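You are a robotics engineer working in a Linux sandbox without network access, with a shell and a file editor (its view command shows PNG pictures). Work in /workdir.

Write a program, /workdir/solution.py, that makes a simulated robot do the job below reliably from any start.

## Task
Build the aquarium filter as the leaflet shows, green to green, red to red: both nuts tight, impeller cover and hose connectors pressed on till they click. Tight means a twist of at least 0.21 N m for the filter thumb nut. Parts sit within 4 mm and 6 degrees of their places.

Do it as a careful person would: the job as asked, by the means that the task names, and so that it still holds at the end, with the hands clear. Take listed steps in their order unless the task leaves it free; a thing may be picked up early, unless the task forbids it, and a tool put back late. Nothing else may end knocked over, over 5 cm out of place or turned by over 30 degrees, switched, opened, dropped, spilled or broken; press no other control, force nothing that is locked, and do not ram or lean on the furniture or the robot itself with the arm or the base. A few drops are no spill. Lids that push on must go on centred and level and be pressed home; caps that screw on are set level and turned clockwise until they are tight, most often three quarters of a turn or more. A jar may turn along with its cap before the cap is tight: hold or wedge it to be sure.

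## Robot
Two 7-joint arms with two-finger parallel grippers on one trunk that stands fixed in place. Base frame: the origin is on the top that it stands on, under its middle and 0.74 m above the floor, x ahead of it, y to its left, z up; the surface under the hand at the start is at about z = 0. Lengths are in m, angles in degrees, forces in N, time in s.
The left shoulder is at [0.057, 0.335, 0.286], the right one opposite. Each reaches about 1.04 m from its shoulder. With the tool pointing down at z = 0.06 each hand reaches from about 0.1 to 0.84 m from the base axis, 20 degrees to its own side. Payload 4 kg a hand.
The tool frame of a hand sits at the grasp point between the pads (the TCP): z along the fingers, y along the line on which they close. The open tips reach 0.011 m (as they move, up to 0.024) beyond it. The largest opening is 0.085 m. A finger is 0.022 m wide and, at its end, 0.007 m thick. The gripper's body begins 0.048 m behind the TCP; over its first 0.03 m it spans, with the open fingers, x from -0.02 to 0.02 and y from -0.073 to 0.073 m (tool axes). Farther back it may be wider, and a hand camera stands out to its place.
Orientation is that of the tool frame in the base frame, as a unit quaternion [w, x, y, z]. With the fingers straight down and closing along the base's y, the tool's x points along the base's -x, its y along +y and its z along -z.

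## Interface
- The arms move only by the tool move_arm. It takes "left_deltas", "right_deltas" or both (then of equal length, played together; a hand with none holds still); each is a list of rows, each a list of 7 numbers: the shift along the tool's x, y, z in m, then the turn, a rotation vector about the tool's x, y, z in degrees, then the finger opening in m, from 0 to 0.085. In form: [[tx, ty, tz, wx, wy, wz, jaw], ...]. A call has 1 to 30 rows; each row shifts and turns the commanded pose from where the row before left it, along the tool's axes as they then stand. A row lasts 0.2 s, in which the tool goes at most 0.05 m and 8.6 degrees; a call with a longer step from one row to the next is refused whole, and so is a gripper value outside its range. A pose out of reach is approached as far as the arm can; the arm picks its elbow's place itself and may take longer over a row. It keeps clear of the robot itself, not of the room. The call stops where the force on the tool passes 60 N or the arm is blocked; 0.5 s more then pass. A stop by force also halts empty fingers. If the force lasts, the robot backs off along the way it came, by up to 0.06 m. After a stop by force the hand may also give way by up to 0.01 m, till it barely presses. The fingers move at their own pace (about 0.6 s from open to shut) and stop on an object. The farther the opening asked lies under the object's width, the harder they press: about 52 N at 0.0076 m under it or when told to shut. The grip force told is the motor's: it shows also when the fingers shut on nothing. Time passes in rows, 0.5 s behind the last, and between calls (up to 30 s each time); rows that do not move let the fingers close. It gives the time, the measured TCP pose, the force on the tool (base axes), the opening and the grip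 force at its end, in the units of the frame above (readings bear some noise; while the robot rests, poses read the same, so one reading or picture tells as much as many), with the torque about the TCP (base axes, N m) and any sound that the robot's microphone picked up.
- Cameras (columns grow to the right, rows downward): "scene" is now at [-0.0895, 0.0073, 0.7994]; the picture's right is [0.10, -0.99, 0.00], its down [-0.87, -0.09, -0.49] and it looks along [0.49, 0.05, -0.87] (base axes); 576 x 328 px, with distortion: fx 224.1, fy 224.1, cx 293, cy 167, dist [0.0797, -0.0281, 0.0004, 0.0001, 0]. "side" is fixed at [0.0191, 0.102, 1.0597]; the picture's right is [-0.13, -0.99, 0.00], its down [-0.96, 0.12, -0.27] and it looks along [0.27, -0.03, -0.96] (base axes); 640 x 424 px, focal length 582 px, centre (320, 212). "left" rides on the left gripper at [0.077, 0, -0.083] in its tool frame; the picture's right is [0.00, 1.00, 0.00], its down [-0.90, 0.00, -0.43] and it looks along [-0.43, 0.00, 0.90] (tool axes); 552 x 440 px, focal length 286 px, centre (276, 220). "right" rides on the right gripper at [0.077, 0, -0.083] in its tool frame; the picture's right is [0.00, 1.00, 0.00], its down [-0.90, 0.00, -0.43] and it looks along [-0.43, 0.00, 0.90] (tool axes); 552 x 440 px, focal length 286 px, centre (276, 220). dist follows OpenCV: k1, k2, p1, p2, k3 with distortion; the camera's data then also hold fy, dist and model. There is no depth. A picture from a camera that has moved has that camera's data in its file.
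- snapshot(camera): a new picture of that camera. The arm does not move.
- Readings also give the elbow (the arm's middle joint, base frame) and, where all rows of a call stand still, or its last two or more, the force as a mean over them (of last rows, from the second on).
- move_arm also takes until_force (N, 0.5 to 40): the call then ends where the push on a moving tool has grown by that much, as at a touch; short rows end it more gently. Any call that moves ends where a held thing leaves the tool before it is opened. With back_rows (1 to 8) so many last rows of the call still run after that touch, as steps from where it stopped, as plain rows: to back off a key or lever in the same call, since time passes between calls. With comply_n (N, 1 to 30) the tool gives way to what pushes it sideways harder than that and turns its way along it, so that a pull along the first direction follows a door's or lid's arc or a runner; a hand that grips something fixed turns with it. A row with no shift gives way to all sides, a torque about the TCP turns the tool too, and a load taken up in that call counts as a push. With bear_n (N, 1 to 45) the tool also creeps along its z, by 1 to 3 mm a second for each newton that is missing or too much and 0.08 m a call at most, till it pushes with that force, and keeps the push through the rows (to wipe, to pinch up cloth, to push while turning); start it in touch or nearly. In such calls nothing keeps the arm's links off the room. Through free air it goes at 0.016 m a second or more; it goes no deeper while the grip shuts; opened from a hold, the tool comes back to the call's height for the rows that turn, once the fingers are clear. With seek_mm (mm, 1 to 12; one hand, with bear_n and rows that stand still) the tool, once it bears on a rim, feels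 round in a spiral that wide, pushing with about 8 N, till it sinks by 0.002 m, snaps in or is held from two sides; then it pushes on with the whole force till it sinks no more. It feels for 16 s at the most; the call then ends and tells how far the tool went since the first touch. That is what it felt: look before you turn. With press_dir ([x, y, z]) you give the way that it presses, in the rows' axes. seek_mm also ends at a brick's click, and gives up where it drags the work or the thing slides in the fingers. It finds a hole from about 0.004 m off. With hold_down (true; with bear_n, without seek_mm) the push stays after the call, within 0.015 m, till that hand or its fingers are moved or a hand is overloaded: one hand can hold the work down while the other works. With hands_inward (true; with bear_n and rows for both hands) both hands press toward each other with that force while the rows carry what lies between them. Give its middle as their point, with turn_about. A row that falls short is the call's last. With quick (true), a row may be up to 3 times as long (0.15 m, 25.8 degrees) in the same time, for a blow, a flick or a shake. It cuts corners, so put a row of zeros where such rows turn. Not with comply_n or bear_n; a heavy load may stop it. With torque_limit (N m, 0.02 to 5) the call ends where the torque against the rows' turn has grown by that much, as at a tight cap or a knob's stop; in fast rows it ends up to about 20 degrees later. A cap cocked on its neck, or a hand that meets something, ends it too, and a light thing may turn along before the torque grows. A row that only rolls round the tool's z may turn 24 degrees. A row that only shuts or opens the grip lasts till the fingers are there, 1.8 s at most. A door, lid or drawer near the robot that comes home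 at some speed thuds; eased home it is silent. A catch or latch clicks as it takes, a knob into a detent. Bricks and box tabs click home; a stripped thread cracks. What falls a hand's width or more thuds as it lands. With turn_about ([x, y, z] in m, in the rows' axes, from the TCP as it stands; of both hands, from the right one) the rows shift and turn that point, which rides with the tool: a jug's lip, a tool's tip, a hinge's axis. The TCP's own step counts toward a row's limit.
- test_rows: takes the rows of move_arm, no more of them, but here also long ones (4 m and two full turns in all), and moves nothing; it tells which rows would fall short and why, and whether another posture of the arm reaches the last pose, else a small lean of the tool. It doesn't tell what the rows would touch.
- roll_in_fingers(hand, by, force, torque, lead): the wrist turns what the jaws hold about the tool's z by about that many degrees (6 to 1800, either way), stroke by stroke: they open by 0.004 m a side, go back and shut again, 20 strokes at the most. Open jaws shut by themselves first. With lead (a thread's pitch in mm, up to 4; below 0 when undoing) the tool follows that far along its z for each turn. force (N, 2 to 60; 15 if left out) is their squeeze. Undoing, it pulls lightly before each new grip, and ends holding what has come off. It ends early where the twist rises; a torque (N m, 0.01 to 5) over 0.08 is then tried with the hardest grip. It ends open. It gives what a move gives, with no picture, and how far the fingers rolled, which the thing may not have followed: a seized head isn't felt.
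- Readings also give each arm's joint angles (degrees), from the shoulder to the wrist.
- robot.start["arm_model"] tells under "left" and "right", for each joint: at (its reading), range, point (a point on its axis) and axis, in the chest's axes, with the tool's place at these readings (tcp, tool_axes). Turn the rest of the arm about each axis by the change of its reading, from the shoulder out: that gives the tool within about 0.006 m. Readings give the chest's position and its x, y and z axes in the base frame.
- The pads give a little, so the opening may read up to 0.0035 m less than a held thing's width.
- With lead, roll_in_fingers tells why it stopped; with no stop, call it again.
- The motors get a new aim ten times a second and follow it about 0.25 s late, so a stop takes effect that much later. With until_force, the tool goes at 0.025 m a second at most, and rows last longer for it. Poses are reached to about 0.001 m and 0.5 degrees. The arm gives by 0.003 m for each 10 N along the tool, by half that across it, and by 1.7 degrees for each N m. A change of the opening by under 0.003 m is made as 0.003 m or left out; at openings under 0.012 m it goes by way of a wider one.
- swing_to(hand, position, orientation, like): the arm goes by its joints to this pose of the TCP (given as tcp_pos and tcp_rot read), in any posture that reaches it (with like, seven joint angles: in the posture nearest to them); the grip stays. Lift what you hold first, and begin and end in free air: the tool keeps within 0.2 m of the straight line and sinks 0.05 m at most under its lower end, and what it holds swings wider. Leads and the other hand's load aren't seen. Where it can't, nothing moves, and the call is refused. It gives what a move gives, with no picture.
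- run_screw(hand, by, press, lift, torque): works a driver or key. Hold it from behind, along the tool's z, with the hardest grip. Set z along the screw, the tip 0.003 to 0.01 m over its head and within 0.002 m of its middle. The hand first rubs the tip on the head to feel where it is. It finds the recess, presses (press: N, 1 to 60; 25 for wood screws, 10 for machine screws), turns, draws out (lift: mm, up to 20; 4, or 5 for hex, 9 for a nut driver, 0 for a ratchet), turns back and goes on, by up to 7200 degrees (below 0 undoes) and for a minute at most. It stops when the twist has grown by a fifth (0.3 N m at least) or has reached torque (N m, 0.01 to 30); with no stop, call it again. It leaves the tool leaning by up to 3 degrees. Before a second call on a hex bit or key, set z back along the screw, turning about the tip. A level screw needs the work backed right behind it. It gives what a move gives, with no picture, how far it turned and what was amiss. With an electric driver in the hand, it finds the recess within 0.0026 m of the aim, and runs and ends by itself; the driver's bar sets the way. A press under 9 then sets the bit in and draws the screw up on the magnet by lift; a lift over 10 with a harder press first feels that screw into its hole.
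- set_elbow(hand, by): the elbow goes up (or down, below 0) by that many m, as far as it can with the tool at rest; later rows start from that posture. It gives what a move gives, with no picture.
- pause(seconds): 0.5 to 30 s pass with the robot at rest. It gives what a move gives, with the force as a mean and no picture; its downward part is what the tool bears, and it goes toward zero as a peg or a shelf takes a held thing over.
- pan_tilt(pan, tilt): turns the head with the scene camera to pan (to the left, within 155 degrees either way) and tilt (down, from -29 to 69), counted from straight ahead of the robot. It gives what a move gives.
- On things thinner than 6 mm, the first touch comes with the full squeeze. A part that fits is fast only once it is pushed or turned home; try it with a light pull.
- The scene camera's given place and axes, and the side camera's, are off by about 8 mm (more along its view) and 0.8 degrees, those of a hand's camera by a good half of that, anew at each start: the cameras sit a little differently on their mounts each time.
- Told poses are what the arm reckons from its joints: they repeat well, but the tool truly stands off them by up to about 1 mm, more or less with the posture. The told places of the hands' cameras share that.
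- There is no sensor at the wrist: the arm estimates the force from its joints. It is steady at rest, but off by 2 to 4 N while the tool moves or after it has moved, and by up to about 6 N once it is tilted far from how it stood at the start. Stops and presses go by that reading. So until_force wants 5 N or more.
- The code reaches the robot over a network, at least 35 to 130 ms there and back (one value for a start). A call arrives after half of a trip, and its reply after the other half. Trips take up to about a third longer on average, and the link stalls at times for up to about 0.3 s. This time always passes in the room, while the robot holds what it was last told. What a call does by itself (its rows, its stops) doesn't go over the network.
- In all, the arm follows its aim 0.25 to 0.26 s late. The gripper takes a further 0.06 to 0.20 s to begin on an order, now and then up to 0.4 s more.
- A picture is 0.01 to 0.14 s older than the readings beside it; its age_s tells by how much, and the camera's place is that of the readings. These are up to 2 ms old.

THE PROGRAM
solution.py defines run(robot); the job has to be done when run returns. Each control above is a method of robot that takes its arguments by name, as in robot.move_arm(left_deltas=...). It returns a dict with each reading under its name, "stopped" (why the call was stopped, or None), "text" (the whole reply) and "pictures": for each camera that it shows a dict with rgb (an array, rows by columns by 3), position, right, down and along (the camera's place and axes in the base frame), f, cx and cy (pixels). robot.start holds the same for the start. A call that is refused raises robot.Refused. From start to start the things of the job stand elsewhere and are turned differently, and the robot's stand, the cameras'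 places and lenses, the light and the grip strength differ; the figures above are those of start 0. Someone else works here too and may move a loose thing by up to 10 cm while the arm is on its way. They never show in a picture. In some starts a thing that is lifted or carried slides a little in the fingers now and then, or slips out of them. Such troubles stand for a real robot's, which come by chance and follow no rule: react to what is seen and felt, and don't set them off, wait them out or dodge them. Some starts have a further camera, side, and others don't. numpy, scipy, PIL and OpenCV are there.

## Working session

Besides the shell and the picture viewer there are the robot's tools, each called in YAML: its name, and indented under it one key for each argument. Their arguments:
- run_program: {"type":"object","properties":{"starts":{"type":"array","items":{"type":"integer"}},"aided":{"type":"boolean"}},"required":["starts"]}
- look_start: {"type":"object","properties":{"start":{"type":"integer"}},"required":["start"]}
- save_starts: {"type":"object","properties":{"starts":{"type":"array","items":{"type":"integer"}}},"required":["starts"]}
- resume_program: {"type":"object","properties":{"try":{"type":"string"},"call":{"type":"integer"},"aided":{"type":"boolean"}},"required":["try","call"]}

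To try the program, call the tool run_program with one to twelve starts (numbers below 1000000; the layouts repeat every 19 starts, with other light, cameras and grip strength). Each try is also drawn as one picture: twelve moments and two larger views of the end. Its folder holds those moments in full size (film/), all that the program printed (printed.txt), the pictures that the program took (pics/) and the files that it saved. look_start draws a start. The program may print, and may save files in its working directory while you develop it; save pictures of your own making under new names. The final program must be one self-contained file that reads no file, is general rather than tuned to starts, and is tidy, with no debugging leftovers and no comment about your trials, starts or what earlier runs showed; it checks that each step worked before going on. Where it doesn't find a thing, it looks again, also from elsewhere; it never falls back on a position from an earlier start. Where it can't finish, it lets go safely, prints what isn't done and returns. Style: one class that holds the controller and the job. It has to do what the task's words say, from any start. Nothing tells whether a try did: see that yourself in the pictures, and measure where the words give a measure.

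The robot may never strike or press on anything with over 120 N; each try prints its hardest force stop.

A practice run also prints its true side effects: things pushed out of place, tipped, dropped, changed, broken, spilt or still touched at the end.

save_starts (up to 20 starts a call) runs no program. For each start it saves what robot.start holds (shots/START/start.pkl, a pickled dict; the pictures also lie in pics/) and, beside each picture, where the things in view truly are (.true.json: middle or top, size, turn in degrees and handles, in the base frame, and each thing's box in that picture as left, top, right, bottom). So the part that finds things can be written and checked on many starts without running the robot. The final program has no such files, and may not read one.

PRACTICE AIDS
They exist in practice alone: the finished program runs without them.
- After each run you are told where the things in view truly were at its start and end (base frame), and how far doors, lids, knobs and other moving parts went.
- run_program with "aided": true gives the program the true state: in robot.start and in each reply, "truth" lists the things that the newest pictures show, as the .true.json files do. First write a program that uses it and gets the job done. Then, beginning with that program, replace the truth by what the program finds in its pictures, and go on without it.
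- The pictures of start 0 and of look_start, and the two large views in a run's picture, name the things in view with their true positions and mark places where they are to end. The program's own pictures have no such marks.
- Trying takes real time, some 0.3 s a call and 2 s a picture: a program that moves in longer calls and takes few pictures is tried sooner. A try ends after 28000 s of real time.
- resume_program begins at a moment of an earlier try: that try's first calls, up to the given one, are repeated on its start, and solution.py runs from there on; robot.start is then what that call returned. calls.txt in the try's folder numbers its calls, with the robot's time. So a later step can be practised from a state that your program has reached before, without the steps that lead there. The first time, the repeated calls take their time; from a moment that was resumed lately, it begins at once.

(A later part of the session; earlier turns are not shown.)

```bash
cd /workdir && cat src/a_geometry.py src/b_models.py
```

```text
import functools
import itertools
import math
from types import SimpleNamespace as Record

import cv2
import numpy as np
from scipy import ndimage
from scipy.spatial.distance import cdist
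from scipy.spatial.transform import Rotation

MM = 0.001
X, Y, Z = np.eye(3)


# ---------------------------------------------------------------- poses

def turn(axis, degrees):
    """Pose that turns about an axis through the origin."""
    return pose(rotation=cv2.Rodrigues(np.asarray(axis, float) * math.radians(degrees))[0])


def pose(x=0.0, y=0.0, z=0.0, rotation=None):
    result = np.eye(4)
    result[:3, 3] = x, y, z
    if rotation is not None:
        result[:3, :3] = rotation
    return result


def inverse(frame):
    return pose(*(-frame[:3, 3] @ frame[:3, :3]), frame[:3, :3].T)


def carry(frame, points):
    return np.asarray(points) @ frame[:3, :3].T + frame[:3, 3]


def nudge(twist):
    """Pose for a small shift (m) and rotation vector (rad)."""
    return pose(*twist[:3], cv2.Rodrigues(np.array(twist[3:], float))[0])


def twist_of(frame):
    return np.r_[frame[:3, 3], Rotation.from_matrix(frame[:3, :3]).as_rotvec()]


def adjoint(frame):
    """Matrix that rewrites a twist given in the frame into the axes that the frame is given in."""
    result = np.kron(np.eye(2), frame[:3, :3])
    result[:3, 3:] = np.cross(frame[:3, 3], frame[:3, :3].T).T
    return result


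def gap_between(first, second):
    """Distance (m) and angle (degrees) between two poses."""
    twist = twist_of(inverse(first) @ second)
    return np.linalg.norm(twist[:3]), math.degrees(np.linalg.norm(twist[3:]))


def heading(vector):
    return math.degrees(math.atan2(vector[1], vector[0]))


def angle(first, second):
    return math.degrees(math.atan2(np.linalg.norm(np.cross(first, second)), np.dot(first, second)))


# ---------------------------------------------------------------- shapes (sizes in mm)

def span(size):
    return np.array((-size, size) if np.isscalar(size) else size, float) * MM


def block(x, y, z, frame=np.eye(4), drawn=True):
    """Box; each extent is a range or a half size. Only drawn solids lend their edges to a fit."""
    ends = np.array([span(x), span(y), span(z)])
    return Record(frame=frame @ pose(*ends.mean(1)), half=np.diff(ends)[:, 0] / 2, radii=None, drawn=drawn)


def drum(z, radius, x=0, y=0, drawn=True):
    """Upright cylinder, or cone if two radii are given."""
    radii, ends = np.broadcast_to(np.array(radius, float) * MM, 2), span(z)
    half = np.array([radii.mean(), radii.mean(), (ends[1] - ends[0]) / 2])
    return Record(frame=pose(x * MM, y * MM, ends.mean()), half=half, radii=radii, drawn=drawn)


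def ring(z, radius, x=0, y=0):
    """Circle on a level face: the rim of a hole or of a painted disc."""
    return drum((z, z), radius, x, y)


def corners(solid):
    return carry(solid.frame, solid.half * list(itertools.product((-1, 1), repeat=3)))


def outline(solid, step):
    """Points on a solid's edges, each with the normals of the two faces that meet there."""
    rows = []
    if solid.radii is None:
        for along, first, second in ((0, 1, 2), (1, 2, 0), (2, 0, 1)):
            count = max(1, round(2 * solid.half[along] / step))
            places = np.outer((np.arange(count) + 0.5) * 2 / count - 1, np.eye(3)[along])
            for a, b in itertools.product((-1, 1), repeat=2):
                one, other = a * np.eye(3)[first], b * np.eye(3)[second]
                rows += [((place + one + other) * solid.half, one, other) for place in places]
    else:
        for side, radius in list(zip((-1, 1), solid.radii))[0 if solid.half[2] else 1:]:
            for phi in np.linspace(0, 2 * np.pi, max(12, round(2 * np.pi * radius / step)), endpoint=False):
                out = np.array([math.cos(phi), math.sin(phi), 0])
                rows.append((out * radius + side * solid.half[2] * Z, out, side * Z))
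    rows = np.array(rows) @ solid.frame[:3, :3].T
    rows[:, 0] += solid.frame[:3, 3]
    return rows


def shape(*solids, step=2.0):
    """Union of solids with the sampled edges that show on it."""
    bodies = [solid for solid in solids if solid.half[2] > 0]
    made = Record(solids=solids, step=step * MM,
                  frames=np.array([inverse(solid.frame) for solid in bodies]),
                  halves=np.array([solid.half for solid in bodies]),
                  round=np.array([solid.radii is not None for solid in bodies]))
    edges = [np.zeros((0, 3, 3))]
    for solid in solids:
        if solid.drawn:
            rows = outline(solid, made.step)
            if solid.half[2]:
                filled = sum(distance(made, rows[:, 0] + 0.3 * MM * (a * rows[:, 1] + b * rows[:, 2])) < 0
                             for a, b in ((1, 1), (1, -1), (-1, 1)))
                rows = rows[filled % 2 == 0]
            edges.append(rows)
    made.edges = np.concatenate(edges)
    made.corners = np.concatenate([corners(solid) for solid in bodies])
    return made


def lines(*ends, step=1.5):
    """Shape that consists of bare edges, each given by its two ends."""
    made, edges = shape(block(0.1, 0.1, 0.1), step=step), []
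    for start, end in np.array(ends) * MM:
        length = np.linalg.norm(end - start)
        frame = Rotation.align_vectors([(end - start) / length], [Z])[0].as_matrix()
        edges += [(point, frame[:, 0], frame[:, 1]) for point in np.linspace(start, end, round(length / made.step))]
    made.edges = np.array(edges)
    return made


def skin(form, step=6 * MM):
    """Points all over a shape's surface."""
    low, high = form.corners.min(0), form.corners.max(0)
    axes = [np.linspace(a, b, 2 + int((b - a) / step)) for a, b in zip(low, high)]
    points = np.stack(np.meshgrid(*axes), -1).reshape(-1, 3)
    return np.r_[points[np.abs(distance(form, points) + step / 2) < step * 0.51], form.edges[:, 0]]


def in_solids(form, points):
    """Points in the frame of each solid of a shape."""
    return points @ form.frames[:, :3, :3].transpose(0, 2, 1) + form.frames[:, None, :3, 3]


def distance(form, points):
    """Signed distance of points from a shape."""
    local = np.abs(in_solids(form, points))
    local[form.round, :, 0] = np.hypot(local[form.round, :, 0], local[form.round, :, 1])
    local[form.round, :, 1] = -1
    beyond = local - form.halves[:, None]
    return (np.linalg.norm(np.maximum(beyond, 0), axis=2) + np.minimum(beyond.max(2), 0)).min(0)


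def hidden(form, points, eye, swell):
    """Which points the shape, swollen by so much, hides from the eye."""
    start = in_solids(form, points)
    way = in_solids(form, eye[None]) - start + 1e-12
    half = np.maximum(form.halves + swell, 1e-6)[:, None]
    one, other = (-half - start) / way, (half - start) / way
    enter, leave = np.minimum(one, other), np.maximum(one, other)
    flat, drift = start[form.round, :, :2], way[form.round, :, :2]
    a, b = (drift ** 2).sum(2), (flat * drift).sum(2)
    root = np.sqrt(np.maximum(b ** 2 - a * ((flat ** 2).sum(2) - half[form.round, :, 0] ** 2), 0))
    enter[form.round, :, 0], leave[form.round, :, 0] = (-b - root) / a, (-b + root) / a
    return (np.maximum(enter.max(2), 0) < np.minimum(leave.min(2), 1)).any(0)


def edges_from(form, eye):
    """Edge points and their face normals that show from the eye, the sides of round solids included."""
    edges = [form.edges]
    for solid in form.solids:
        if solid.drawn and solid.radii is not None and solid.half[2] > form.step / 2:
            local = eye - solid.frame[:3, 3]
            spread = math.acos(min(1.0, solid.half[0] / (math.hypot(*local[:2]) + 1e-9)))
            count = max(1, round(2 * solid.half[2] / form.step))
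            share = (np.arange(count)[:, None] + 0.5) / count
            for phi in math.atan2(local[1], local[0]) + np.array([-spread, spread]):
                out = np.array([math.cos(phi), math.sin(phi), 0])
                low, high = (out * solid.radii[:, None] + np.outer((-1, 1), Z) * solid.half[2])
                points = solid.frame[:3, 3] + low + share * (high - low)
                normals = np.broadcast_to([out, np.cross(Z, out)], (count, 2, 3))
                edges.append(np.concatenate([points[:, None], normals], 1))
    edges = np.concatenate(edges)
    return edges[~hidden(form, edges[:, 0], eye, -0.25 * MM)]


EDGE_CONTRAST = 8.0
EDGE_NOISE = 1.0
ELBOW_SWINGS = np.tile(np.arange(-60, 61, 10), 2)
LEVEL = np.eye(4)
DOWN = pose(rotation=np.diag([-1.0, 1.0, -1.0]))
HANDS = ('left', 'right')
OTHER = {'left': 'right', 'right': 'left'}
PARKING = {'left': pose(0.25, 0.7, 0.42) @ turn(Z, -120) @ DOWN, 'right': pose(0.25, -0.7, 0.42) @ turn(Z, 120) @ DOWN}
OPEN = 0.085
BITE = 0.008
MOUNT = pose(0.077, 0, -0.083) @ turn(Y, -25.48) @ turn(Z, 90)
MOUNT_DOUBT = np.diag([0.003, 0.003, 0.007, *np.radians([0.4] * 3)])
BODY_MARGIN = 0.01
TRAVEL_HEIGHT = 0.2
SURVEY_HEIGHT = 0.42
SURVEY = [(0.25, 0.65, 180), (0.35, 0.7, -90), (0.3, 0.45, 0), (0.3, 0.38, 180), (0.55, 0.45, 180), (0.55, 0.12, 180),
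          (0.25, 0.12, 180), (0.35, 0, 90), (0.25, 0.12, 0)]
GIVE = 0.0003
SNAP_ON = ('cover', 'red connector', 'green connector')
PITCH = 2
THREAD = 1700
TIGHT = 0.3
TRIES = 9
KNOWN, WOOD, DARK, PALE, RED, ORANGE, YELLOW, GREEN, TEAL, BLUE = 2 ** np.arange(10)
WOOD_COLOUR = np.array([205, 160, 95], np.float32)
CELL = 0.004
MAP_CORNER, MAP_SIZE = np.array([-0.16, -0.96]), (240, 480)


def fingertip(gap):
    """How far the fingertips reach beyond the TCP at an opening."""
    return math.sqrt(0.0575 ** 2 - (gap / 2 - 0.0057) ** 2) - 0.033


CASE = shape(block((-119, -100), 45, (0, 70)), block((100, 119), 45, (0, 70)),
             block(100, (-45, -41), (0, 70)), block(100, (41, 45), (0, 70)), block(100, 41, (0, 6), drawn=False),
             block((41, 100), 41, (6, 60)), drum((60, 68), 19.5, 71), ring(68, 16.5, 71),
             drum((70, 120), 3, -110), drum((70, 120), 3, 110),
             *[block((x - 1.5, x + 1.5), y, (6, 68)) for x in (-56.4, -48.2, -2.7, 5.5) for y in ((-41, -37.3), (37.3, 41))], step=3)
LID = shape(block(119, 45, (0, 36)), block(21.5, 6, (36, 55.5)), *[s for x in (-58, 58) for s in
            (drum((36, 47.5), 7.1, x), ring(36.7, 17.4, x), ring(47.5, 4.4, x))], ring(36, 4.1, -110), ring(36, 4.1, 110), step=3)
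FOAM = shape(block(18.9, 38.9, (0.3, 89.3)), step=3)
CARBON = shape(block(15.2, 39.3, (0, 90)), step=3)
GRID = shape(block(2, 40, (0, 90)), step=3)
STAND = shape(block(65, 48, (0, 5)), drum((5, 22), 10.4, 45), ring(22, 8, 45),
              *[block((x - 1.5, x + 1.5), 35, (5, 26)) for x in (-54.5, -45.5, -9.5, -0.5)], step=3)
COVER = shape(drum((0, 20.5), 22), drum((20.5, 33), 8), ring(33, 5.3))
NUT = shape(drum((0, 4), 8, drawn=False), drum((4, 17), 13.75), ring(17, 3.5), step=1.5)
IMPELLER = shape(drum((0, 28), 7), drum((28, 30), 14.5), drum((30, 43), 4.9),
                 *[block(14.3, 1, (30, 43), turn(Z, a)) for a in (0, 60, 120)], step=1.5)
CONNECTOR = shape(drum((0, 22), 11.8), drum((22, 24.5), (11.8, 9)), ring(0, 7.7), drum((24.5, 30), 6.7),
                  *[drum((z, z + 6), (7.6, 6.3)) for z in (30, 36, 42)], step=1.5)


PADS = lines(*[((x0, side * y0, z0), (x1, side * y1, z1)) for side in (-1, 1) for x0, y0, z0, x1, y1, z1 in (
    (-11, 43.05, -25, -11, 43.05, 4), (-5, 43.05, 10.9, 5, 43.05, 10.9), (11, 44.3, -25, 11, 44.3, 5),
    (11, 49.55, -25, 11, 49.55, -5), (11, 45, -26.9, 11, 49, -26.9))])


@functools.lru_cache
def gripper(gap, whole=False):
    """The fingers and their linkage at an opening; whole, also the camera and the wrist."""
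    tip, side = fingertip(gap) / MM, gap / 2 / MM
    boxes = [(11, (side, side + 7), (tip - 38, tip)), (8, (side + 7, side + 11), (tip - 40, tip - 9)),
             (19, (side + 2, side + 17), (tip - 60, tip - 39)), (14, (side, side + 30), (tip - 60, tip - 46)),
             (20, (min(side, 10), 73), (-100, tip - 58))]
    solids = [block(x, sorted(way * np.array(y)), z, drawn=False) for x, y, z in boxes for way in (-1, 1)]
    solids += [block(32, 42, (-140, -64), drawn=False)]
    if whole:
        solids += [block((30, 97), 18, (-108, -66), drawn=False), block((30, 84), 47, (-168, -125), drawn=False),
                   drum((-350, -120), 49, drawn=False)]
    return shape(*solids)
```

```bash
cd /workdir && cat src/c_fit.py src/e_arm.py src/f_parts.py
```

```text
# ---------------------------------------------------------------- fitting shapes to pictures

def project(view, points):
    local = carry(inverse(view.frame), points)
    depth = np.maximum(local[..., 2:], 1e-4)
    return local[..., :2] / depth * view.focal + view.centre


def sample(image, pixels, outside=0.0):
    """Bilinear values of an image at an array of (column, row) places."""
    flat = pixels.reshape(-1, pixels.shape[-2], 2).astype(np.float32)
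    values = cv2.remap(image, flat, None, cv2.INTER_LINEAR, borderValue=(outside,) * 3)
    return values.reshape(pixels.shape[:-1] + image.shape[2:])


def visible(view, points):
    """Which points lie inside the picture with nothing known in front of them."""
    pixels, eye, middle = project(view, points), view.frame[:3, 3], points.mean(0)
    shown = ((pixels > 4) & (pixels < 2 * view.centre - 4)).all(1)
    sight = np.linspace(eye, middle, 30)
    for form, frame in view.hiders:
        back = inverse(frame)
        near = carry(back, sight)
        apart = np.maximum(form.corners.min(0) - near, near - form.corners.max(0)).max(1).min()
        if shown.any() and apart < np.ptp(points, axis=0).max():
            shown[shown] = ~hidden(form, carry(back, points[shown]), carry(back, eye), 0.5 * MM)
    return shown


def probe(form, frame, view, reach):
    """Looks across each visible edge of a posed shape for edges in the picture.

    Gives how far (pixels) each edge point moves across its edge for a twist of the shape in its own
    frame, and for each half pixel up to the reach the weight and exact offset of a picture edge.
    A crease between two faces in view often shows no contrast, so it has half the share of an outline.
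    """
    to_camera = inverse(view.frame) @ frame
    edges = edges_from(form, inverse(to_camera)[:3, 3])
    edges = edges[visible(view, carry(frame, edges[:, 0]))]
    if not len(edges):
        return None
    pixels, local = project(view, carry(frame, edges[:, 0])), carry(to_camera, edges[:, 0])
    lens = np.concatenate([np.broadcast_to(np.eye(2), (len(local), 2, 2)), -local[:, :2, None] / local[:, 2:, None]], 2)
    lens = lens * view.focal / local[:, 2:, None] @ to_camera[:3, :3]
    along = (lens @ np.cross(edges[:, 1], edges[:, 2])[..., None])[..., 0]
    length = np.linalg.norm(along, axis=1, keepdims=True) + 1e-9
    along /= length
    across = along[:, ::-1] * (1, -1)
    shift = np.einsum('ni,nij->nj', across, lens)
    crease = np.einsum('nij,nj->ni', edges[:, 1:] @ to_camera[:3, :3].T, local).max(1) < -0.03 * local[:, 2]
    offsets = np.arange(-reach - 1, reach + 1.1, 0.5)
    line = pixels[:, None] + offsets[:, None] * across[:, None]
    profile = sum(sample(view.image, line + step * along[:, None]) for step in (-1, 0, 1)) / 3
    slope = np.linalg.norm(profile[:, 2:] - profile[:, :-2], axis=2)
    before, here, after = slope[:, :-2], slope[:, 1:-1], slope[:, 2:]
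    peak = (here > before) & (here >= after)
    exact = offsets[2:-2] + np.where(peak, 0.25 * (before - after) / np.minimum(before + after - 2 * here, -1e-6), 0)
    return Record(moves=np.c_[shift, np.cross(edges[:, 0], shift)], offset=exact, pixels=pixels,
                  weight=peak * here ** 2 / (here ** 2 + EDGE_CONTRAST ** 2),
                  share=np.minimum(1, length[:, 0] * form.step / 3) * np.where(crease, 0.5, 1))


def search(probed, moves, reach):
    """Step, in units of its own spread, that lays the most edge points on picture edges."""
    rng = np.random.default_rng(0)
    pick = rng.permutation(len(moves))[:500]
    moves, share, weight = np.float32(moves[pick]), probed.share[pick], np.float32(probed.weight[pick])

    def rate(steps, blur):
        bell = np.exp(-0.5 * (np.arange(-8, 9) / 2 / blur) ** 2, dtype=np.float32)
        padded = np.pad(weight, ((0, 0), (8, 8)))
        field = np.max([value * padded[:, k:k + weight.shape[1]] for k, value in enumerate(bell)], 0)
        field[:, [0, -1]] = field.mean()
        bins = np.clip(2 * (np.float32(steps) @ moves.T + reach) + 0.5, 0, field.shape[1] - 1).astype(np.int32)
        return field[np.arange(len(moves)), bins] @ share / share.sum() - 0.004 * (steps ** 2).sum(-1)

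    steps, seeds = 1.2 * rng.normal(size=(2500, moves.shape[1])), []
    steps = steps[np.argsort(-rate(steps, 1.8))]
    while len(seeds) < 12 and len(steps):
        seeds.append(steps[0])
        steps = steps[np.linalg.norm((steps - steps[0]) * np.std(moves, 0), axis=1) > 1.5]
    best = np.array(seeds)
    for blur, size in ((1.4, 0.35), (1.0, 0.17), (0.7, 0.08)):
        trials = best[:, None] + size * rng.normal(size=(len(best), 80, moves.shape[1]))
        trials[:, 0] = best
        scores = rate(trials, blur)
        best = trials[np.arange(len(best)), scores.argmax(1)]
    return best[scores.max(1).argmax()]


def settle(moves, probed, so_far, widths):
    """Least squares step to the nearest picture edges, and how well each edge point then agrees."""
    step = np.zeros(moves.shape[1])
    for width in widths:
        near = probed.weight * np.exp(-0.5 * ((probed.offset - (moves @ step)[:, None]) / width) ** 2)
        total = near.sum(1)
        weight = probed.share * total / (total + 0.15) / EDGE_NOISE ** 2
        aim = (near * probed.offset).sum(1) / (total + 1e-9)
        grip = (moves.T * weight) @ moves + np.eye(len(step))
        step = np.linalg.solve(grip, moves.T @ (weight * aim) - so_far)
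    return step, near.max(1), grip


def merge(probes):
    return Record(**{key: np.concatenate([getattr(one, key) for one in probes])
                     for key in ('moves', 'offset', 'weight', 'share')})


def fit(form, frame, views, freedom, reach=12):
    """Moves a shape onto its edges in the views.

    The rows of freedom are the twists, in the shape's frame, that it may make, each as large as it is unsure.
    Gives the pose, the share of the edges that agree, and how many edge points were in view.
    """
    so_far, found = np.zeros(len(freedom)), Record(frame=frame, score=0.0, count=0)
    for widths in ([None] if reach > 3 else []) + [(1.5, 1.2, 1.0), (1.0, 0.8, 0.7, 0.7)]:
        placed = frame @ nudge(so_far @ freedom)
        probes = [probe(form, placed, view, 4 if widths else reach) for view in views]
        if not any(probes):
            return found
        probed = merge([one for one in probes if one])
        moves = probed.moves @ freedom.T
        if widths is None:
            so_far = so_far + search(probed, moves, reach)
        else:
            step, agree, grip = settle(moves, probed, so_far, widths)
            so_far = so_far + step
    return Record(frame=frame @ nudge(so_far @ freedom), score=agree @ probed.share / probed.share.sum(),
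                  count=probed.share.sum(), doubt=freedom.T @ np.linalg.inv(grip) @ freedom)


def loose(frame, shift, spin, lift=0.0, tip=0.0):
    """Freedom of a thing on a level top: shift and lift in m, spin and tip in degrees."""
    sizes = np.array([shift, shift, lift, *np.radians([tip, tip, spin])])
    return (np.kron(np.eye(2), frame[:3, :3]) * sizes[:, None])[sizes > 0]


# ---------------------------------------------------------------- arm kinematics

def spins(axis, degrees):
    """Rotation matrices about one axis for an array of angles."""
    cross = np.cross(np.eye(3), axis)
    radians = np.radians(degrees)[..., None, None]
    return np.eye(3) + np.sin(radians) * cross + (1 - np.cos(radians)) * (cross @ cross)


def arm_chain(model, chest):
    """The told arm model, stretched out to zero joint angles."""
    back, axes, points = np.eye(4), [], []
    for axis, point, reading in zip(model['axis'], model['point'], model['at']):
        axes.append(back[:3, :3] @ axis / np.linalg.norm(axis))
        points.append(carry(back, np.add(point, chest)))
        back = pose(*points[-1]) @ turn(axes[-1], -reading) @ pose(*-points[-1]) @ back
    tool = back @ pose(*np.add(model['tcp'], chest), np.transpose(model['tool_axes']))
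    return Record(axes=np.array(axes), points=np.array(points), tool=tool, limits=np.array(model['range']))


def forward(chain, joints):
    """Tool poses and the places of the joints for an array of joint angles."""
    rotation = np.eye(3)
    places = [np.broadcast_to(chain.points[0], joints.shape[:-1] + (3,))]
    for k, link in enumerate(np.diff(np.r_[chain.points, [chain.tool[:3, 3]]], axis=0)):
        rotation = rotation @ spins(chain.axes[k], joints[..., k])
        places.append(places[-1] + rotation @ link)
    tools = np.zeros(joints.shape[:-1] + (4, 4))
    tools[..., :3, :3], tools[..., :3, 3], tools[..., 3, 3] = rotation @ chain.tool[:3, :3], places[-1], 1
    return tools, np.stack(places[:-1], -2)


def postures(chain, tools):
    """Joint angles for each tool pose, each swing of the elbow and both bends of the shoulder.

    Also gives how many degrees each posture keeps from the joints' limits (below zero: out of reach).
    """
    tools = np.asarray(tools)[:, None]
    shoulder = np.r_[chain.points[0, :2], chain.points[1, 2]]
    upper, lower, hand = np.diff(np.r_[chain.points[1::2, 2], chain.tool[2, 3]])
    swing, bend = np.radians(ELBOW_SWINGS)[:, None], np.repeat((1, -1), len(ELBOW_SWINGS) // 2)
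    aim = tools[..., :3, 3] + 0 * swing
    for _ in range(3):
        line = aim - hand * tools[..., :3, 2] - shoulder
        reach = np.linalg.norm(line, axis=-1, keepdims=True)
        unit = line / reach
        side = np.cross(unit, Z)
        side /= np.linalg.norm(side, axis=-1, keepdims=True) + 1e-9
        lean = np.clip((upper ** 2 + reach ** 2 - lower ** 2) / (2 * upper * reach), -1, 1)
        elbow = lean * unit + np.sqrt(1 - lean ** 2) * (np.cos(swing) * np.cross(side, unit) + np.sin(swing) * side)
        rotation, joints = np.eye(3), []
        for k, way, sign in ((0, elbow, bend), (2, line - upper * elbow, 1), (4, tools[..., :3, 2], 1)):
            way = (way[..., None, :] @ rotation)[..., 0, :]
            fall = np.cross(chain.axes[k + 1], Z)
            joints.append(np.degrees(np.arctan2(sign * (way @ np.cross(chain.axes[k], fall)), sign * (way @ fall))))
            joints.append(sign * np.degrees(np.arctan2(np.hypot(way[..., 0], way[..., 1]), way[..., 2])))
            rotation = rotation @ spins(chain.axes[k], joints[-2]) @ spins(chain.axes[k + 1], joints[-1])
        way = (tools[..., None, :3, 0] @ rotation)[..., 0, :]
        joints.append(np.degrees(np.arctan2(way @ np.cross(chain.axes[6], chain.tool[:3, 0]), way @ chain.tool[:3, 0])))
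        joints = np.stack(joints, -1)
        miss = tools[..., :3, 3] - forward(chain, joints)[0][..., :3, 3]
        aim = aim + miss
    room = np.minimum(joints - chain.limits[:, 0], chain.limits[:, 1] - joints)
    room[..., 3] = np.minimum(room[..., 3], joints[..., 3] - 20)
    return joints, np.where(np.linalg.norm(miss, axis=-1) < 0.01, room.min(-1), -1)


# ---------------------------------------------------------------- the parts and their places

def grips(width, tip, squeeze, leans, yaws=(0,), fits=True, base=LEVEL):
    """Ways to hold a part, each with the tool's pose in the part's frame.

    The fingers close on the width, by squeeze more than that, and reach down to the height tip over the base (all in
    mm). They lean about the line on which they close. With a grip that fits, the part can go into the filter.
    """
    made = []
    for yaw, lean in itertools.product(yaws, sorted({sign * lean for lean in leans for sign in (1, -1)})):
        corner = BITE * abs(math.cos(math.radians(lean))) + 11 * MM * abs(math.sin(math.radians(lean)))
        pinch = base @ turn(Z, yaw) @ pose(z=tip * MM + corner) @ turn(Y, lean)
        made.append(Record(frame=pinch @ pose(z=fingertip(width * MM) - BITE) @ DOWN, width=width * MM,
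                           squeeze=squeeze * MM, lean=abs(lean), fits=fits))
    return made


def kind(form, colours, marks=(), tilts=(LEVEL,), yaws=(0,), holds=(), entry=0):
    """A sort of part: how it looks, how it can lie, and how it is held.

    Marks are colours with the shapes that show them. Turned by the yaws it looks the same, and a plain box does so
    upside down too. Entry is how far (mm) over its seat it first meets the filter.
    """
    rim = np.concatenate([outline(solid, 0.002)[:, 0] for solid in form.solids])
    middle, upright = (rim.min(0) + rim.max(0)) / 2, [turn(Z, yaw) for yaw in yaws]
    overturned = [twin @ pose(z=2 * middle[2]) @ turn(Y, 180) for twin in upright if len(form.solids) == 1]
    rests = [pose(*-carry(tilt, middle)[:2], -carry(tilt, rim)[:, 2].min()) @ tilt for tilt in tilts]
    return Record(form=form, skin=skin(form), middle=middle, size=np.linalg.norm((rim - middle), axis=1).max(),
                  colours=colours, marks=[(shown, skin(mark)) for shown, mark in ((colours, form), *marks)], rests=rests,
                  upright=upright, twins=upright + overturned, round=len(yaws) > 6, grips=holds, entry=entry * MM)


def with_part(sort, part, seat):
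    """The filter's kind once a part sits in it."""
    added = [Record(**{**vars(solid), 'frame': seat @ solid.frame}) for solid in part.form.solids]
    return kind(shape(*sort.form.solids, *added, step=3), sort.colours)


def medium(form, colours, thickness, squeeze):
    return kind(form, colours, tilts=(LEVEL, turn(Y, 90), turn(X, 90)), yaws=(0, 180), entry=90,
                holds=grips(78.7, 70, squeeze, (0, 15, 30, 45)) + grips(78.7, 60, squeeze, (60, 90), fits=False)
                + grips(thickness, 65, min(squeeze, 10), (0, 30, 45, 60, 90), [90], False))


def connector(colours):
    by_barbs, by_socket = grips(15, 26, 6, [0]), grips(23.6, 1.5, 4, (20, 40, 50, 60, 80, 100, 120), fits=False)
    by_ends = grips(48, -6, 4, (0, 15), (90, 270), False, pose(z=24 * MM) @ turn(Y, 90))
    return kind(CONNECTOR, colours, tilts=(LEVEL, turn(Y, 101)), yaws=ALL_ROUND, holds=by_barbs + by_socket + by_ends, entry=11)


ALL_ROUND = range(0, 360, 30)
TUMBLING = (20, 35, 45, 55, 75, 90, 105, 120, 135)
KINDS = {
    'case': kind(CASE, PALE | DARK | ORANGE | BLUE | RED | GREEN,
                 holds=[grip for y in (-43, 43) for grip in grips(4, 52, 4, (0, 20), (0, 180), False, pose(-25 * MM, y * MM))]),
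    'lid': kind(LID, DARK | RED | GREEN, [(RED, shape(drum((36, 38), 16, 58))), (GREEN, shape(drum((36, 38), 16, -58)))],
                (LEVEL, turn(X, 90), turn(X, -90)), holds=grips(43, 38, 7, (0, 15, 30, 45), (90, 270)), entry=50),
    'carbon cartridge': medium(CARBON, ORANGE, 30.4, 3),
    'blue foam': medium(FOAM, BLUE, 38.8, 20),
    'black foam': medium(FOAM, DARK, 38.8, 20),
    'stand': kind(STAND, TEAL | PALE | DARK, [(TEAL, shape(block((5, 65), 48, (0, 5))))]),
    'grid': kind(GRID, PALE | DARK, tilts=[turn(Y, 90)], yaws=(0, 180), holds=grips(80, 70, 3, (0, 15, 30, 45)), entry=64),
    'cover': kind(COVER, PALE, tilts=[turn(Y, tilt) for tilt in (0, 90, 138, 180)], yaws=ALL_ROUND, entry=15,
                  holds=grips(16, 21.5, 6, [0]) + grips(44, 1.5, 4, TUMBLING, fits=False)),
    'nut': kind(NUT, PALE, tilts=[turn(Y, tilt) for tilt in (0, 90, 180)], yaws=ALL_ROUND, entry=14,
                holds=grips(27, 4, 4, [0]) + grips(27, 1.5, 4, TUMBLING, fits=False)),
    'impeller': kind(IMPELLER, YELLOW | DARK, [(YELLOW, shape(drum((28, 43), 12)))], 
                     [turn(Y, tilt) for tilt in (0, 76, 180)], range(0, 360, 60),
                     grips(26, 36, 2.5, [0]) + grips(28, 20, 5, TUMBLING, fits=False)
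                     + grips(14, 1.5, 4, (75, 90, 105), fits=False), entry=36),
    'red connector': connector(RED),
    'green connector': connector(GREEN),
}
STAND_SLOTS = (pose(-5 * MM, 0, 5 * MM), pose(-50 * MM, 0, 5 * MM))
LEAFLET = [('impeller', 71, 32.5), ('cover', 71, 60.5), ('grid', 1.4, 6), ('grid', -52.3, 6), ('carbon cartridge', 24, 6),
           ('blue foam', -25.4, 6), ('black foam', -79, 6), ('lid', 0, 70), ('nut', 110, 106), ('nut', -110, 106),
           ('red connector', 58, 106.7), ('green connector', -58, 106.7)]


def near_by(sort, frame, views, shift):
    """Fits a standing part that should be within the shift of a pose, but may have been pushed farther."""
    close = match(sort, frame, views, play(sort, frame, shift, 0.0006))
    starts = [pose(*0.012 * np.array(step)) @ frame for step in itertools.product((-1, 0, 1), repeat=2)]
    rough = max((match(sort, start, views, play(sort, start, 0.005), 24) for start in starts), key=lambda found: found.worth)
    far = match(sort, rough.frame, views, play(sort, rough.frame, 0.001, 0.0006))
    return far if far.worth > close.worth + 0.05 and far.count > 0.8 * close.count else close


def in_fingers(load, views, slides, swivels):
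    """Fits a held part, starting from slides along the fingers and swivels between them; small changes are preferred."""
    sort, tool = load.part.sort, views[0].tool
    if sort.form is FOAM:
        half = np.where(np.abs(load.hold[1, :3]) > 0.7, views[0].gap / 2, FOAM.halves[0]) / MM
        sort = Record(**{**vars(sort), 'form': shape(block(*half, pose(*sort.middle)), step=3)})
    pinch, fits = pose(z=fingertip(load.grip.width) - BITE), []
    before = inverse(pinch) @ load.hold
    for slide, swivel in itertools.product(slides, swivels):
        start = pose(z=slide) @ turn(Y, swivel) @ before
        freedom = np.diag([0.002, 0.0002, 0.002, *np.radians([0.3, 2.5, 0.5])]) @ adjoint(inverse(start)).T
        found = fit(sort.form, tool @ pinch @ start, views, freedom, 14)
        shift, turned = gap_between(tool @ pinch, found.frame @ inverse(before))
        found.fill = fill(sort, found.frame, views)
        found.worth = found.score + (found.fill - halo(sort, found.frame, views)) / 3 - 3 * shift - turned / 250
        fits.append(found)
    return max(fits, key=lambda found: found.worth)


def in_seat(sort, seat, views):
    """Fits a part at all heights at which it can stick over its seat; the seat itself is preferred."""
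    fits = []
    for height in np.arange(0, sort.entry + 0.008, 0.005):
        start = raised(seat, height)
        fits.append(match(sort, start, views, play(sort, start, 0.0004 if sort.round else 0.001, 0.0012), 8))
        fits[-1].worth -= 0.1 * (fits[-1].frame[2, 3] > seat[2, 3] + 0.003)
    return best_of(fits)


def raised(frame, height):
    return pose(z=height) @ frame


def at_height(frame, height):
    return raised(frame, height - frame[2, 3])


def beads(points, radius):
    """Balls (x, y, z, radius) strung closely along a line through the points."""
    string = np.concatenate([np.linspace(a, b, 2 + int(np.linalg.norm(np.subtract(b, a)) / 0.02))
                             for a, b in itertools.pairwise(points)])
    return np.c_[string, np.full(len(string), radius)]


def clearance(form, frames, balls):
    """How far the shape keeps from the balls, at each of its poses."""
    low, high = form.corners.min(0), form.corners.max(0)
    gaps = []
    for frame in frames:
        local = carry(inverse(frame), balls[:, :3])
        near = (np.maximum(low - local, local - high).max(1) - balls[:, 3]) < 0.04
        gaps.append((distance(form, local[near]) - balls[near, 3]).min(initial=0.04))
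    return np.array(gaps)


def lowest(form, frame):
    return carry(frame, form.corners)[:, 2].min()


def points_down(tool):
    """Whether a tool pose reaches down steeply enough, with its fingers closing along a level line."""
    return tool[2, 2] < -0.42 and abs(tool[2, 1]) < 0.25
```

```bash
cd /workdir && cat src/g_builder.py src/h_seeing.py
```

```text
# ---------------------------------------------------------------- the robot and its job

class FilterBuilder:
    """Drives the two arms and builds the filter. A setback raises RuntimeError, and the step is tried again."""

    def __init__(self, robot):
        self.robot, self.reading = robot, robot.start
        self.chains = {hand: arm_chain(robot.start['arm_model'][hand], robot.start['chest position']) for hand in HANDS}
        self.aims = {hand: self.tool(hand) for hand in HANDS}
        self.jaw = {hand: OPEN for hand in HANDS}
        self.cameras = {}
        self.hand, self.load = 'right', None
        self.parts = [Record(name=name, sort=sort, frame=None, lost=True, fast=False, rolled=0)
                      for name, sort in KINDS.items() for _ in range(2 if name in ('grid', 'nut') else 1)]
        self.filter = self.parts[0]
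        self.clutter = np.zeros((0, 4))
        self.spots = np.zeros((0, 2))
        self.bodies = {hand: self.body(hand) for hand in HANDS}
        self.tried = []

    # ------------------------------------------------------------ controller

    @staticmethod
    def expect(condition, trouble):
        if not condition:
            raise RuntimeError(trouble)

    def call(self, control, **arguments):
        self.reading = getattr(self.robot, control)(**arguments)
        if self.load and self.load.part.name in SNAP_ON:
            self.load.part.fast |= any(word in str(self.reading.get('heard')) for word in ('snap', 'click'))
        return self.reading['stopped']

    def tool(self, hand=None):
        hand = hand or self.hand
        w, x, y, z = self.reading[hand + '_tcp_rot']
        return pose(*self.reading[hand + '_tcp_pos'], Rotation.from_quat([x, y, z, w]).as_matrix())

    def joints(self, hand):
        return np.array(self.reading[hand + '_joint angles'])

    def felt(self, name):
        return self.reading[f'{self.hand}_{name}']

    @property
    def aim(self):
        """The commanded pose of the working hand, which the rows of its next call start from."""
        return self.aims[self.hand]

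    def follow(self, goal):
        shift, turned = gap_between(goal, self.tool())
        self.aims[self.hand] = goal if shift < 0.0025 and turned < 1.2 else self.tool()

    def glide(self, goal, pace=0.035, **options):
        """Moves the tool straight to the goal, by the pace (m) a row at most; tells why it stopped short, if it did."""
        start = self.aim
        twist = twist_of(inverse(start) @ goal)
        count = max(1, math.ceil(max(np.linalg.norm(twist[:3]) / pace, np.linalg.norm(twist[3:]) / 0.12) - 1e-6))
        rows = np.array([[*(twist[:3] @ nudge(twist * k / count)[:3, :3] / count), *np.degrees(twist[3:] / count),
                          self.jaw[self.hand]] for k in range(count)])
        for first in range(0, count, 30):
            stopped = self.call('move_arm', **{self.hand + '_deltas': rows[first:first + 30].tolist()}, **options)
            if 'left the tool' in str(stopped) and self.grasps():
                self.aims[self.hand] = self.tool()
                return self.glide(goal, pace, **options)
            if stopped:
                got = (inverse(start) @ self.tool())[:3, 3]
                goal = start @ nudge(twist * (got @ twist[:3]) / (twist[:3] @ twist[:3] + 1e-12))
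                break
        self.follow(goal)
        return stopped

    def move(self, goal, pace=0.035):
        """Moves all the way. After a press the arm's own aim lies under the tool, and a second go makes up for that."""
        for _ in range(2):
            stopped = self.glide(goal, pace)
            self.expect(not stopped, stopped)
            if gap_between(goal, self.tool())[0] < 0.004:
                return
        raise RuntimeError('the hand fell short')

    def feel(self, goal, pace, force):
        """Moves till the push has grown by the force; tells whether it met something."""
        stopped = self.glide(goal, pace, until_force=force)
        self.expect('left the tool' not in str(stopped), stopped)
        return bool(stopped)

    def bear(self, force, **options):
        """Pushes straight down with a force for a while."""
        self.call('move_arm', **{self.hand + '_deltas': [[0] * 6 + [self.jaw[self.hand]]] * 5}, bear_n=force,
                  press_dir=(-Z @ self.aim[:3, :3]).tolist(), **options)
        self.aims[self.hand] = self.tool()

    def ease(self):
        """Takes back a push that the arm still keeps up."""
        for _ in range(3):
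            if self.felt('wrist_force')[2] > 5:
                self.glide(raised(self.aim, self.felt('wrist_force')[2] * GIVE))

    def set_jaw(self, gap):
        self.jaw[self.hand] = float(np.clip(gap, 0, OPEN))
        self.glide(self.aim)

    def grasps(self):
        return self.felt('finger_force') > 1.5 and self.felt('finger_gap') > 0.002

    def swing(self, joints, splits):
        """Swings to a posture, halving a refused way so many times at most; tells whether the arm got there."""
        goal = forward(self.chains[self.hand], joints)[0]
        x, y, z, w = Rotation.from_matrix(goal[:3, :3]).as_quat().tolist()
        try:
            stopped = self.call('swing_to', hand=self.hand, position=goal[:3, 3].tolist(), orientation=[w, x, y, z],
                                like=joints.tolist())
        except self.robot.Refused:
            halfway = (self.joints(self.hand) + joints) / 2
            return splits > 0 and self.swing(halfway, splits - 1) and self.swing(joints, splits - 1)
        self.follow(goal)
        self.expect(not stopped, stopped)
        return True

    # ------------------------------------------------------------ keeping clear

    def frame_balls(self):
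        """Balls that fill the mast and the arms' pedestals."""
        mast = turn(Z, self.reading['head pan, tilt'][0])
        return np.concatenate([
            beads([(0, 0, 0), (0, 0, 0.07)], 0.047), beads(carry(mast, [(-0.11, 0, 0.1), (0.055, 0, 0.1)]), 0.028),
            beads(carry(mast, [(0, 0, 0.1), (-0.12, 0, 0.8)]), 0.025),
            *[beads([chain.points[0] * (1, 1, 0), chain.points[1]], 0.052) for chain in self.chains.values()]])

    def body(self, hand):
        """Balls that fill the robot's frame and the other arm where it is parked."""
        other = self.chains[OTHER[hand]]
        joints, room = postures(other, [PARKING[OTHER[hand]]])
        tool, places = forward(other, joints[0, room[0].argmax()])
        return np.r_[self.frame_balls(), beads([*places[1::2], tool[:3, 3]], 0.06)]

    def standing(self, but=None):
        """The parts whose places are known, save the one in the hand."""
        return [part for part in self.parts if not part.lost and part is not but and not (self.load and part is self.load.part)]

    def things(self, but=None):
        """Balls that stand for all that is on the table."""
        skins = [np.pad(carry(part.frame, part.sort.skin), ((0, 0), (0, 1))) for part in self.standing(but)]
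        return np.concatenate([self.clutter, *skins])

    def stances(self, hand, goals, rise):
        """For each goal and posture, the joint angles so far over it and how awkward it is to go down from there."""
        joints, room = postures(self.chains[hand], [raised(goal, height) for goal in goals for height in (0, rise)])
        links = forward(self.chains[hand], joints)[1][..., 3:6:2, :]
        forearm = np.linspace(links[..., 0, :], links[..., 1, :], 5)
        body = self.bodies[hand][np.linalg.norm(self.bodies[hand][:, :2] - self.chains[hand].points[0, :2], axis=1) > 0.02]
        apart = (cdist(forearm.reshape(-1, 3), body[:, :3]) - body[:, 3]).min(1).reshape(forearm.shape[:-1]).min(0)
        cost = (np.where(room > 3, np.maximum(25 - room, 0) / 10, np.inf) + np.abs(ELBOW_SWINGS) / 60
                + np.abs(joints[..., [0, 2, 6]]).sum(-1) / 400 + np.maximum(0.11 - apart, 0) * 60)
        return joints[1::2], cost.reshape(len(goals), 2, -1).max(1)

    def easiest(self, hand, goals, gap, but=None):
        """Cost and number of the tool pose that is easiest to go down to with this opening."""
        numbers = [k for k, goal in enumerate(goals) if points_down(goal)]
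        best = (np.inf, None)
        if numbers:
            costs = self.stances(hand, [goals[k] for k in numbers], 0.16)[1].min(1)
            whole, balls = gripper(gap, True), np.r_[self.things(but), self.bodies[hand] + (0, 0, 0, BODY_MARGIN)]
            for cost, k in sorted(zip(costs, numbers)):
                if cost + 1 < best[0] and lowest(whole, goals[k]) > 0:
                    room = clearance(whole, [raised(goals[k], height) for height in (0, 0.02, 0.05, 0.1, 0.17)], balls).min()
                    if room > 0.0007:
                        best = min(best, (cost + 0.02 / min(room, 0.02), k))
        return best

    def travel(self, hand, goal):
        """Gets the other arm out of the way and brings the hand straight over the goal."""
        self.park(OTHER[hand])
        self.hand = hand
        self.cross(goal)

    def park(self, hand):
        if gap_between(self.tool(hand), PARKING[hand])[0] > 0.02:
            self.hand = hand
            self.cross(PARKING[hand])

    def passes(self, joints):
        """Whether a swing to a posture keeps the hand and its load off the table and all that stands on it."""
        path, balls = forward(self.chains[self.hand], np.linspace(self.joints(self.hand), joints, 30))[0], self.things()
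        balls = balls[balls[:, 2] > 0.04]
        swept = [(gripper(self.jaw[self.hand], True), path, balls)]
        if self.load and self.load.hand == self.hand:
            swept.append((self.load.part.sort.form, path @ self.load.hold, np.r_[balls, self.bodies[self.hand]]))
        return all(min(lowest(form, frame) for frame in frames) > 0.07 and clearance(form, frames, others).min() > 0.03
                   for form, frames, others in swept)

    def cross(self, goal):
        """Goes up and across by the lowest and easiest way that is clear, and ends straight over the goal."""
        for splits, height in itertools.product((0, 2), TRAVEL_HEIGHT + np.arange(7) * 0.04):
            if self.aim[2, 3] < height - 0.002:
                stopped = self.glide(at_height(self.aim, height))
                self.expect(not stopped, stopped)
            (ends,), (cost,) = self.stances(self.hand, [goal], max(0, height - goal[2, 3]))
            cost = cost + np.abs(ends - self.joints(self.hand)).sum(1) / 600
            for k in np.argsort(cost)[:min(4 + 2 * splits, np.isfinite(cost).sum())]:
                if self.passes(ends[k]) and self.swing(ends[k], splits):
                    return
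        raise RuntimeError(f'the {self.hand} hand finds no way')

    # ------------------------------------------------------------ seeing

    def snap(self):
        """A picture from the working hand's camera at rest."""
        self.call('pause', seconds=0.5)
        picture = self.robot.snapshot(camera=self.hand)['pictures'][self.hand]
        axes = Rotation.from_matrix(np.transpose([picture['right'], picture['down'], picture['along']])).as_matrix()
        arms = [beads(forward(self.chains[hand], self.joints(hand))[1][1:6], 0.05) for hand in HANDS]
        return Record(hand=self.hand, image=picture['rgb'].astype(np.float32), told=pose(*picture['position'], axes),
                      focal=picture['f'], centre=np.array([picture['cx'], picture['cy']]) - 0.5, tool=self.tool(),
                      gap=self.felt('finger_gap'), body=np.concatenate([self.frame_balls(), *arms]))

    def calibrate(self, views):
        """Finds how a camera sits on its hand from the open fingers, which stand still in all its pictures."""
        told = np.mean([(inverse(view.tool) @ view.told)[:3, 3] for view in views], 0)
        blend = Record(image=np.mean([view.image for view in views], 0), frame=MOUNT, focal=views[0].focal,
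                       centre=views[0].centre, hiders=[])
        freedom = MOUNT_DOUBT @ adjoint(MOUNT).T
        rough = [fit(PADS, pose(*MOUNT[:3, 2] * along), [blend], freedom, 40) for along in np.arange(-0.021, 0.022, 0.007)]
        pads = max((fit(PADS, found.frame, [blend], 0.4 * freedom, 8) for found in rough), key=lambda found: found.score)
        return Record(told=pose(*told, MOUNT[:3, :3]), true=inverse(pads.frame) @ MOUNT, score=pads.score,
                      balance=table_balance([view.image for view in views]))

    def develop(self, view):
        """Gives a picture its true pose and its colours."""
        camera = self.cameras[view.hand]
        view.tool = view.told @ inverse(camera.told)
        view.frame = view.tool @ camera.true
        view.colours = colours_in(view.image * camera.balance)
        view.hiders = [(gripper(view.gap), view.tool)]
        if self.load and self.load.hand == view.hand:
            self.load.part.frame = view.tool @ self.load.hold
        return view

    def look(self):
        return self.develop(self.snap())

    def sight(self, view, part):
        """The view with all other parts as things that may hide this one."""
        others = [(other.sort.form, other.frame) for other in self.parts if other is not part and not other.lost]
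        return [Record(**{**vars(view), 'hiders': view.hiders + others})]

    def overview(self, view):
        """Prepares a view for a search by taking the robot and its load out of it."""
        if self.load and self.load.hand == view.hand:
            view.hiders.append((self.load.part.sort.form, view.tool @ self.load.hold))
        for form, frame in view.hiders:
            view.colours[grown(silhouette(view, form, frame), 3)] = 0
        blank_out(view, view.body)
        return view

    def tour(self, hand, goals, enough=None):
        """Pictures from those of the tool poses that the hand can get to."""
        views = []
        for goal in goals:
            if len(views) != enough and np.isfinite(self.stances(hand, [goal], 0)[1].min()):
                try:
                    self.travel(hand, goal)
                except RuntimeError:
                    continue
                views.append(self.snap())
        return views

    def survey(self):
        """Looks over the whole table with both hands."""
        views = []
        for hand, side in (('right', -1), ('left', 1)):
            taken = self.tour(hand, [pose(x, side * y, SURVEY_HEIGHT) @ turn(Z, side * yaw) @ DOWN for x, y, yaw in SURVEY])
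            self.expect(len(taken) > 3, f'the {hand} hand cannot look round')
            if hand not in self.cameras:
                self.cameras[hand] = self.calibrate(taken)
            views += [self.overview(self.develop(view)) for view in taken]
        self.take_stock(views)
        self.clutter = leftovers(views)
        if not len(self.spots):
            feet = [chain.points[0] for chain in self.chains.values()] + [part.frame[:3, 3] for part in self.standing()]
            table = cv2.convexHull(np.float32(feet)[:, :2].copy())
            places = itertools.product(np.arange(0.1, 0.6, 0.03), np.arange(-0.8, 0.8, 0.03))
            self.spots = np.array([place for place in places if cv2.pointPolygonTest(table, place, False) > 0])

    def take_stock(self, views):
        """Checks the parts that the views show well, and hunts for those that are missing."""
        for part in self.standing():
            if views_on(part.sort, part.frame, views)[1] > 0.8:
                sights = [self.sight(view, part)[0] for view in views]
                part.lost = not match(part.sort, part.frame, sights, play(part.sort, part.frame, 0.002, 0.001), 6).there
        for part in self.standing():
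            wipe(views, part.sort, part.frame)
        for part in self.parts:
            if part.lost:
                places = [] if part.frame is None else [part.frame]
                if part.name == 'grid':
                    places += [other.frame @ slot for other in self.standing() if other.name == 'stand' for slot in STAND_SLOTS]
                found = hunt(part.sort, views, places)
                if found:
                    part.frame, part.lost = found.frame, False
                    wipe(views, part.sort, part.frame)

    def find(self, part):
        """Looks for a lost part from all sides of where it last was, and then over the whole table."""
        if part.lost and part.frame is not None:
            goals = [pose(*part.frame[:2, 3], 0.32) @ turn(Z, yaw) @ pose(-back) @ DOWN
                     for back in (0.04, 0.14, -0.06) for yaw in (0, 180, 90, 270)]
            views = []
            for hand in (self.hand, OTHER[self.hand]):
                views += [self.overview(self.develop(view)) for view in self.tour(hand, goals, 4 - len(views))]
            if views:
                self.take_stock(views)
        if part.lost:
            self.survey()
        self.expect(not part.lost, f'the {part.name} is not to be found')

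    def track(self, part, view, shift):
        """Refines the pose of a part that should stand where it was last seen."""
        found = near_by(part.sort, part.frame, self.sight(view, part), shift)
        part.lost = not found.there
        self.expect(found.there, f'the {part.name} is not where it was')
        part.frame = found.frame

    def check_load(self, view):
        """Finds how the part sits in the fingers, where it may have slid or swivelled."""
        load, sights = self.load, self.sight(view, self.load.part)
        self.expect(self.grasps(), f'the {load.part.name} is out of the fingers')
        found = in_fingers(load, sights, [0], [0])
        if found.score < max(0.55, load.score - 0.08):
            found = in_fingers(load, sights, (-0.006, 0, 0.006, 0.012), range(-32, 33, 8))
        load.sure = found.score > 0.42
        self.expect(load.sure, f'the {load.part.name} is askew in the fingers')
        load.part.frame, load.hold, load.score = found.frame, inverse(view.tool) @ found.frame, found.score
```

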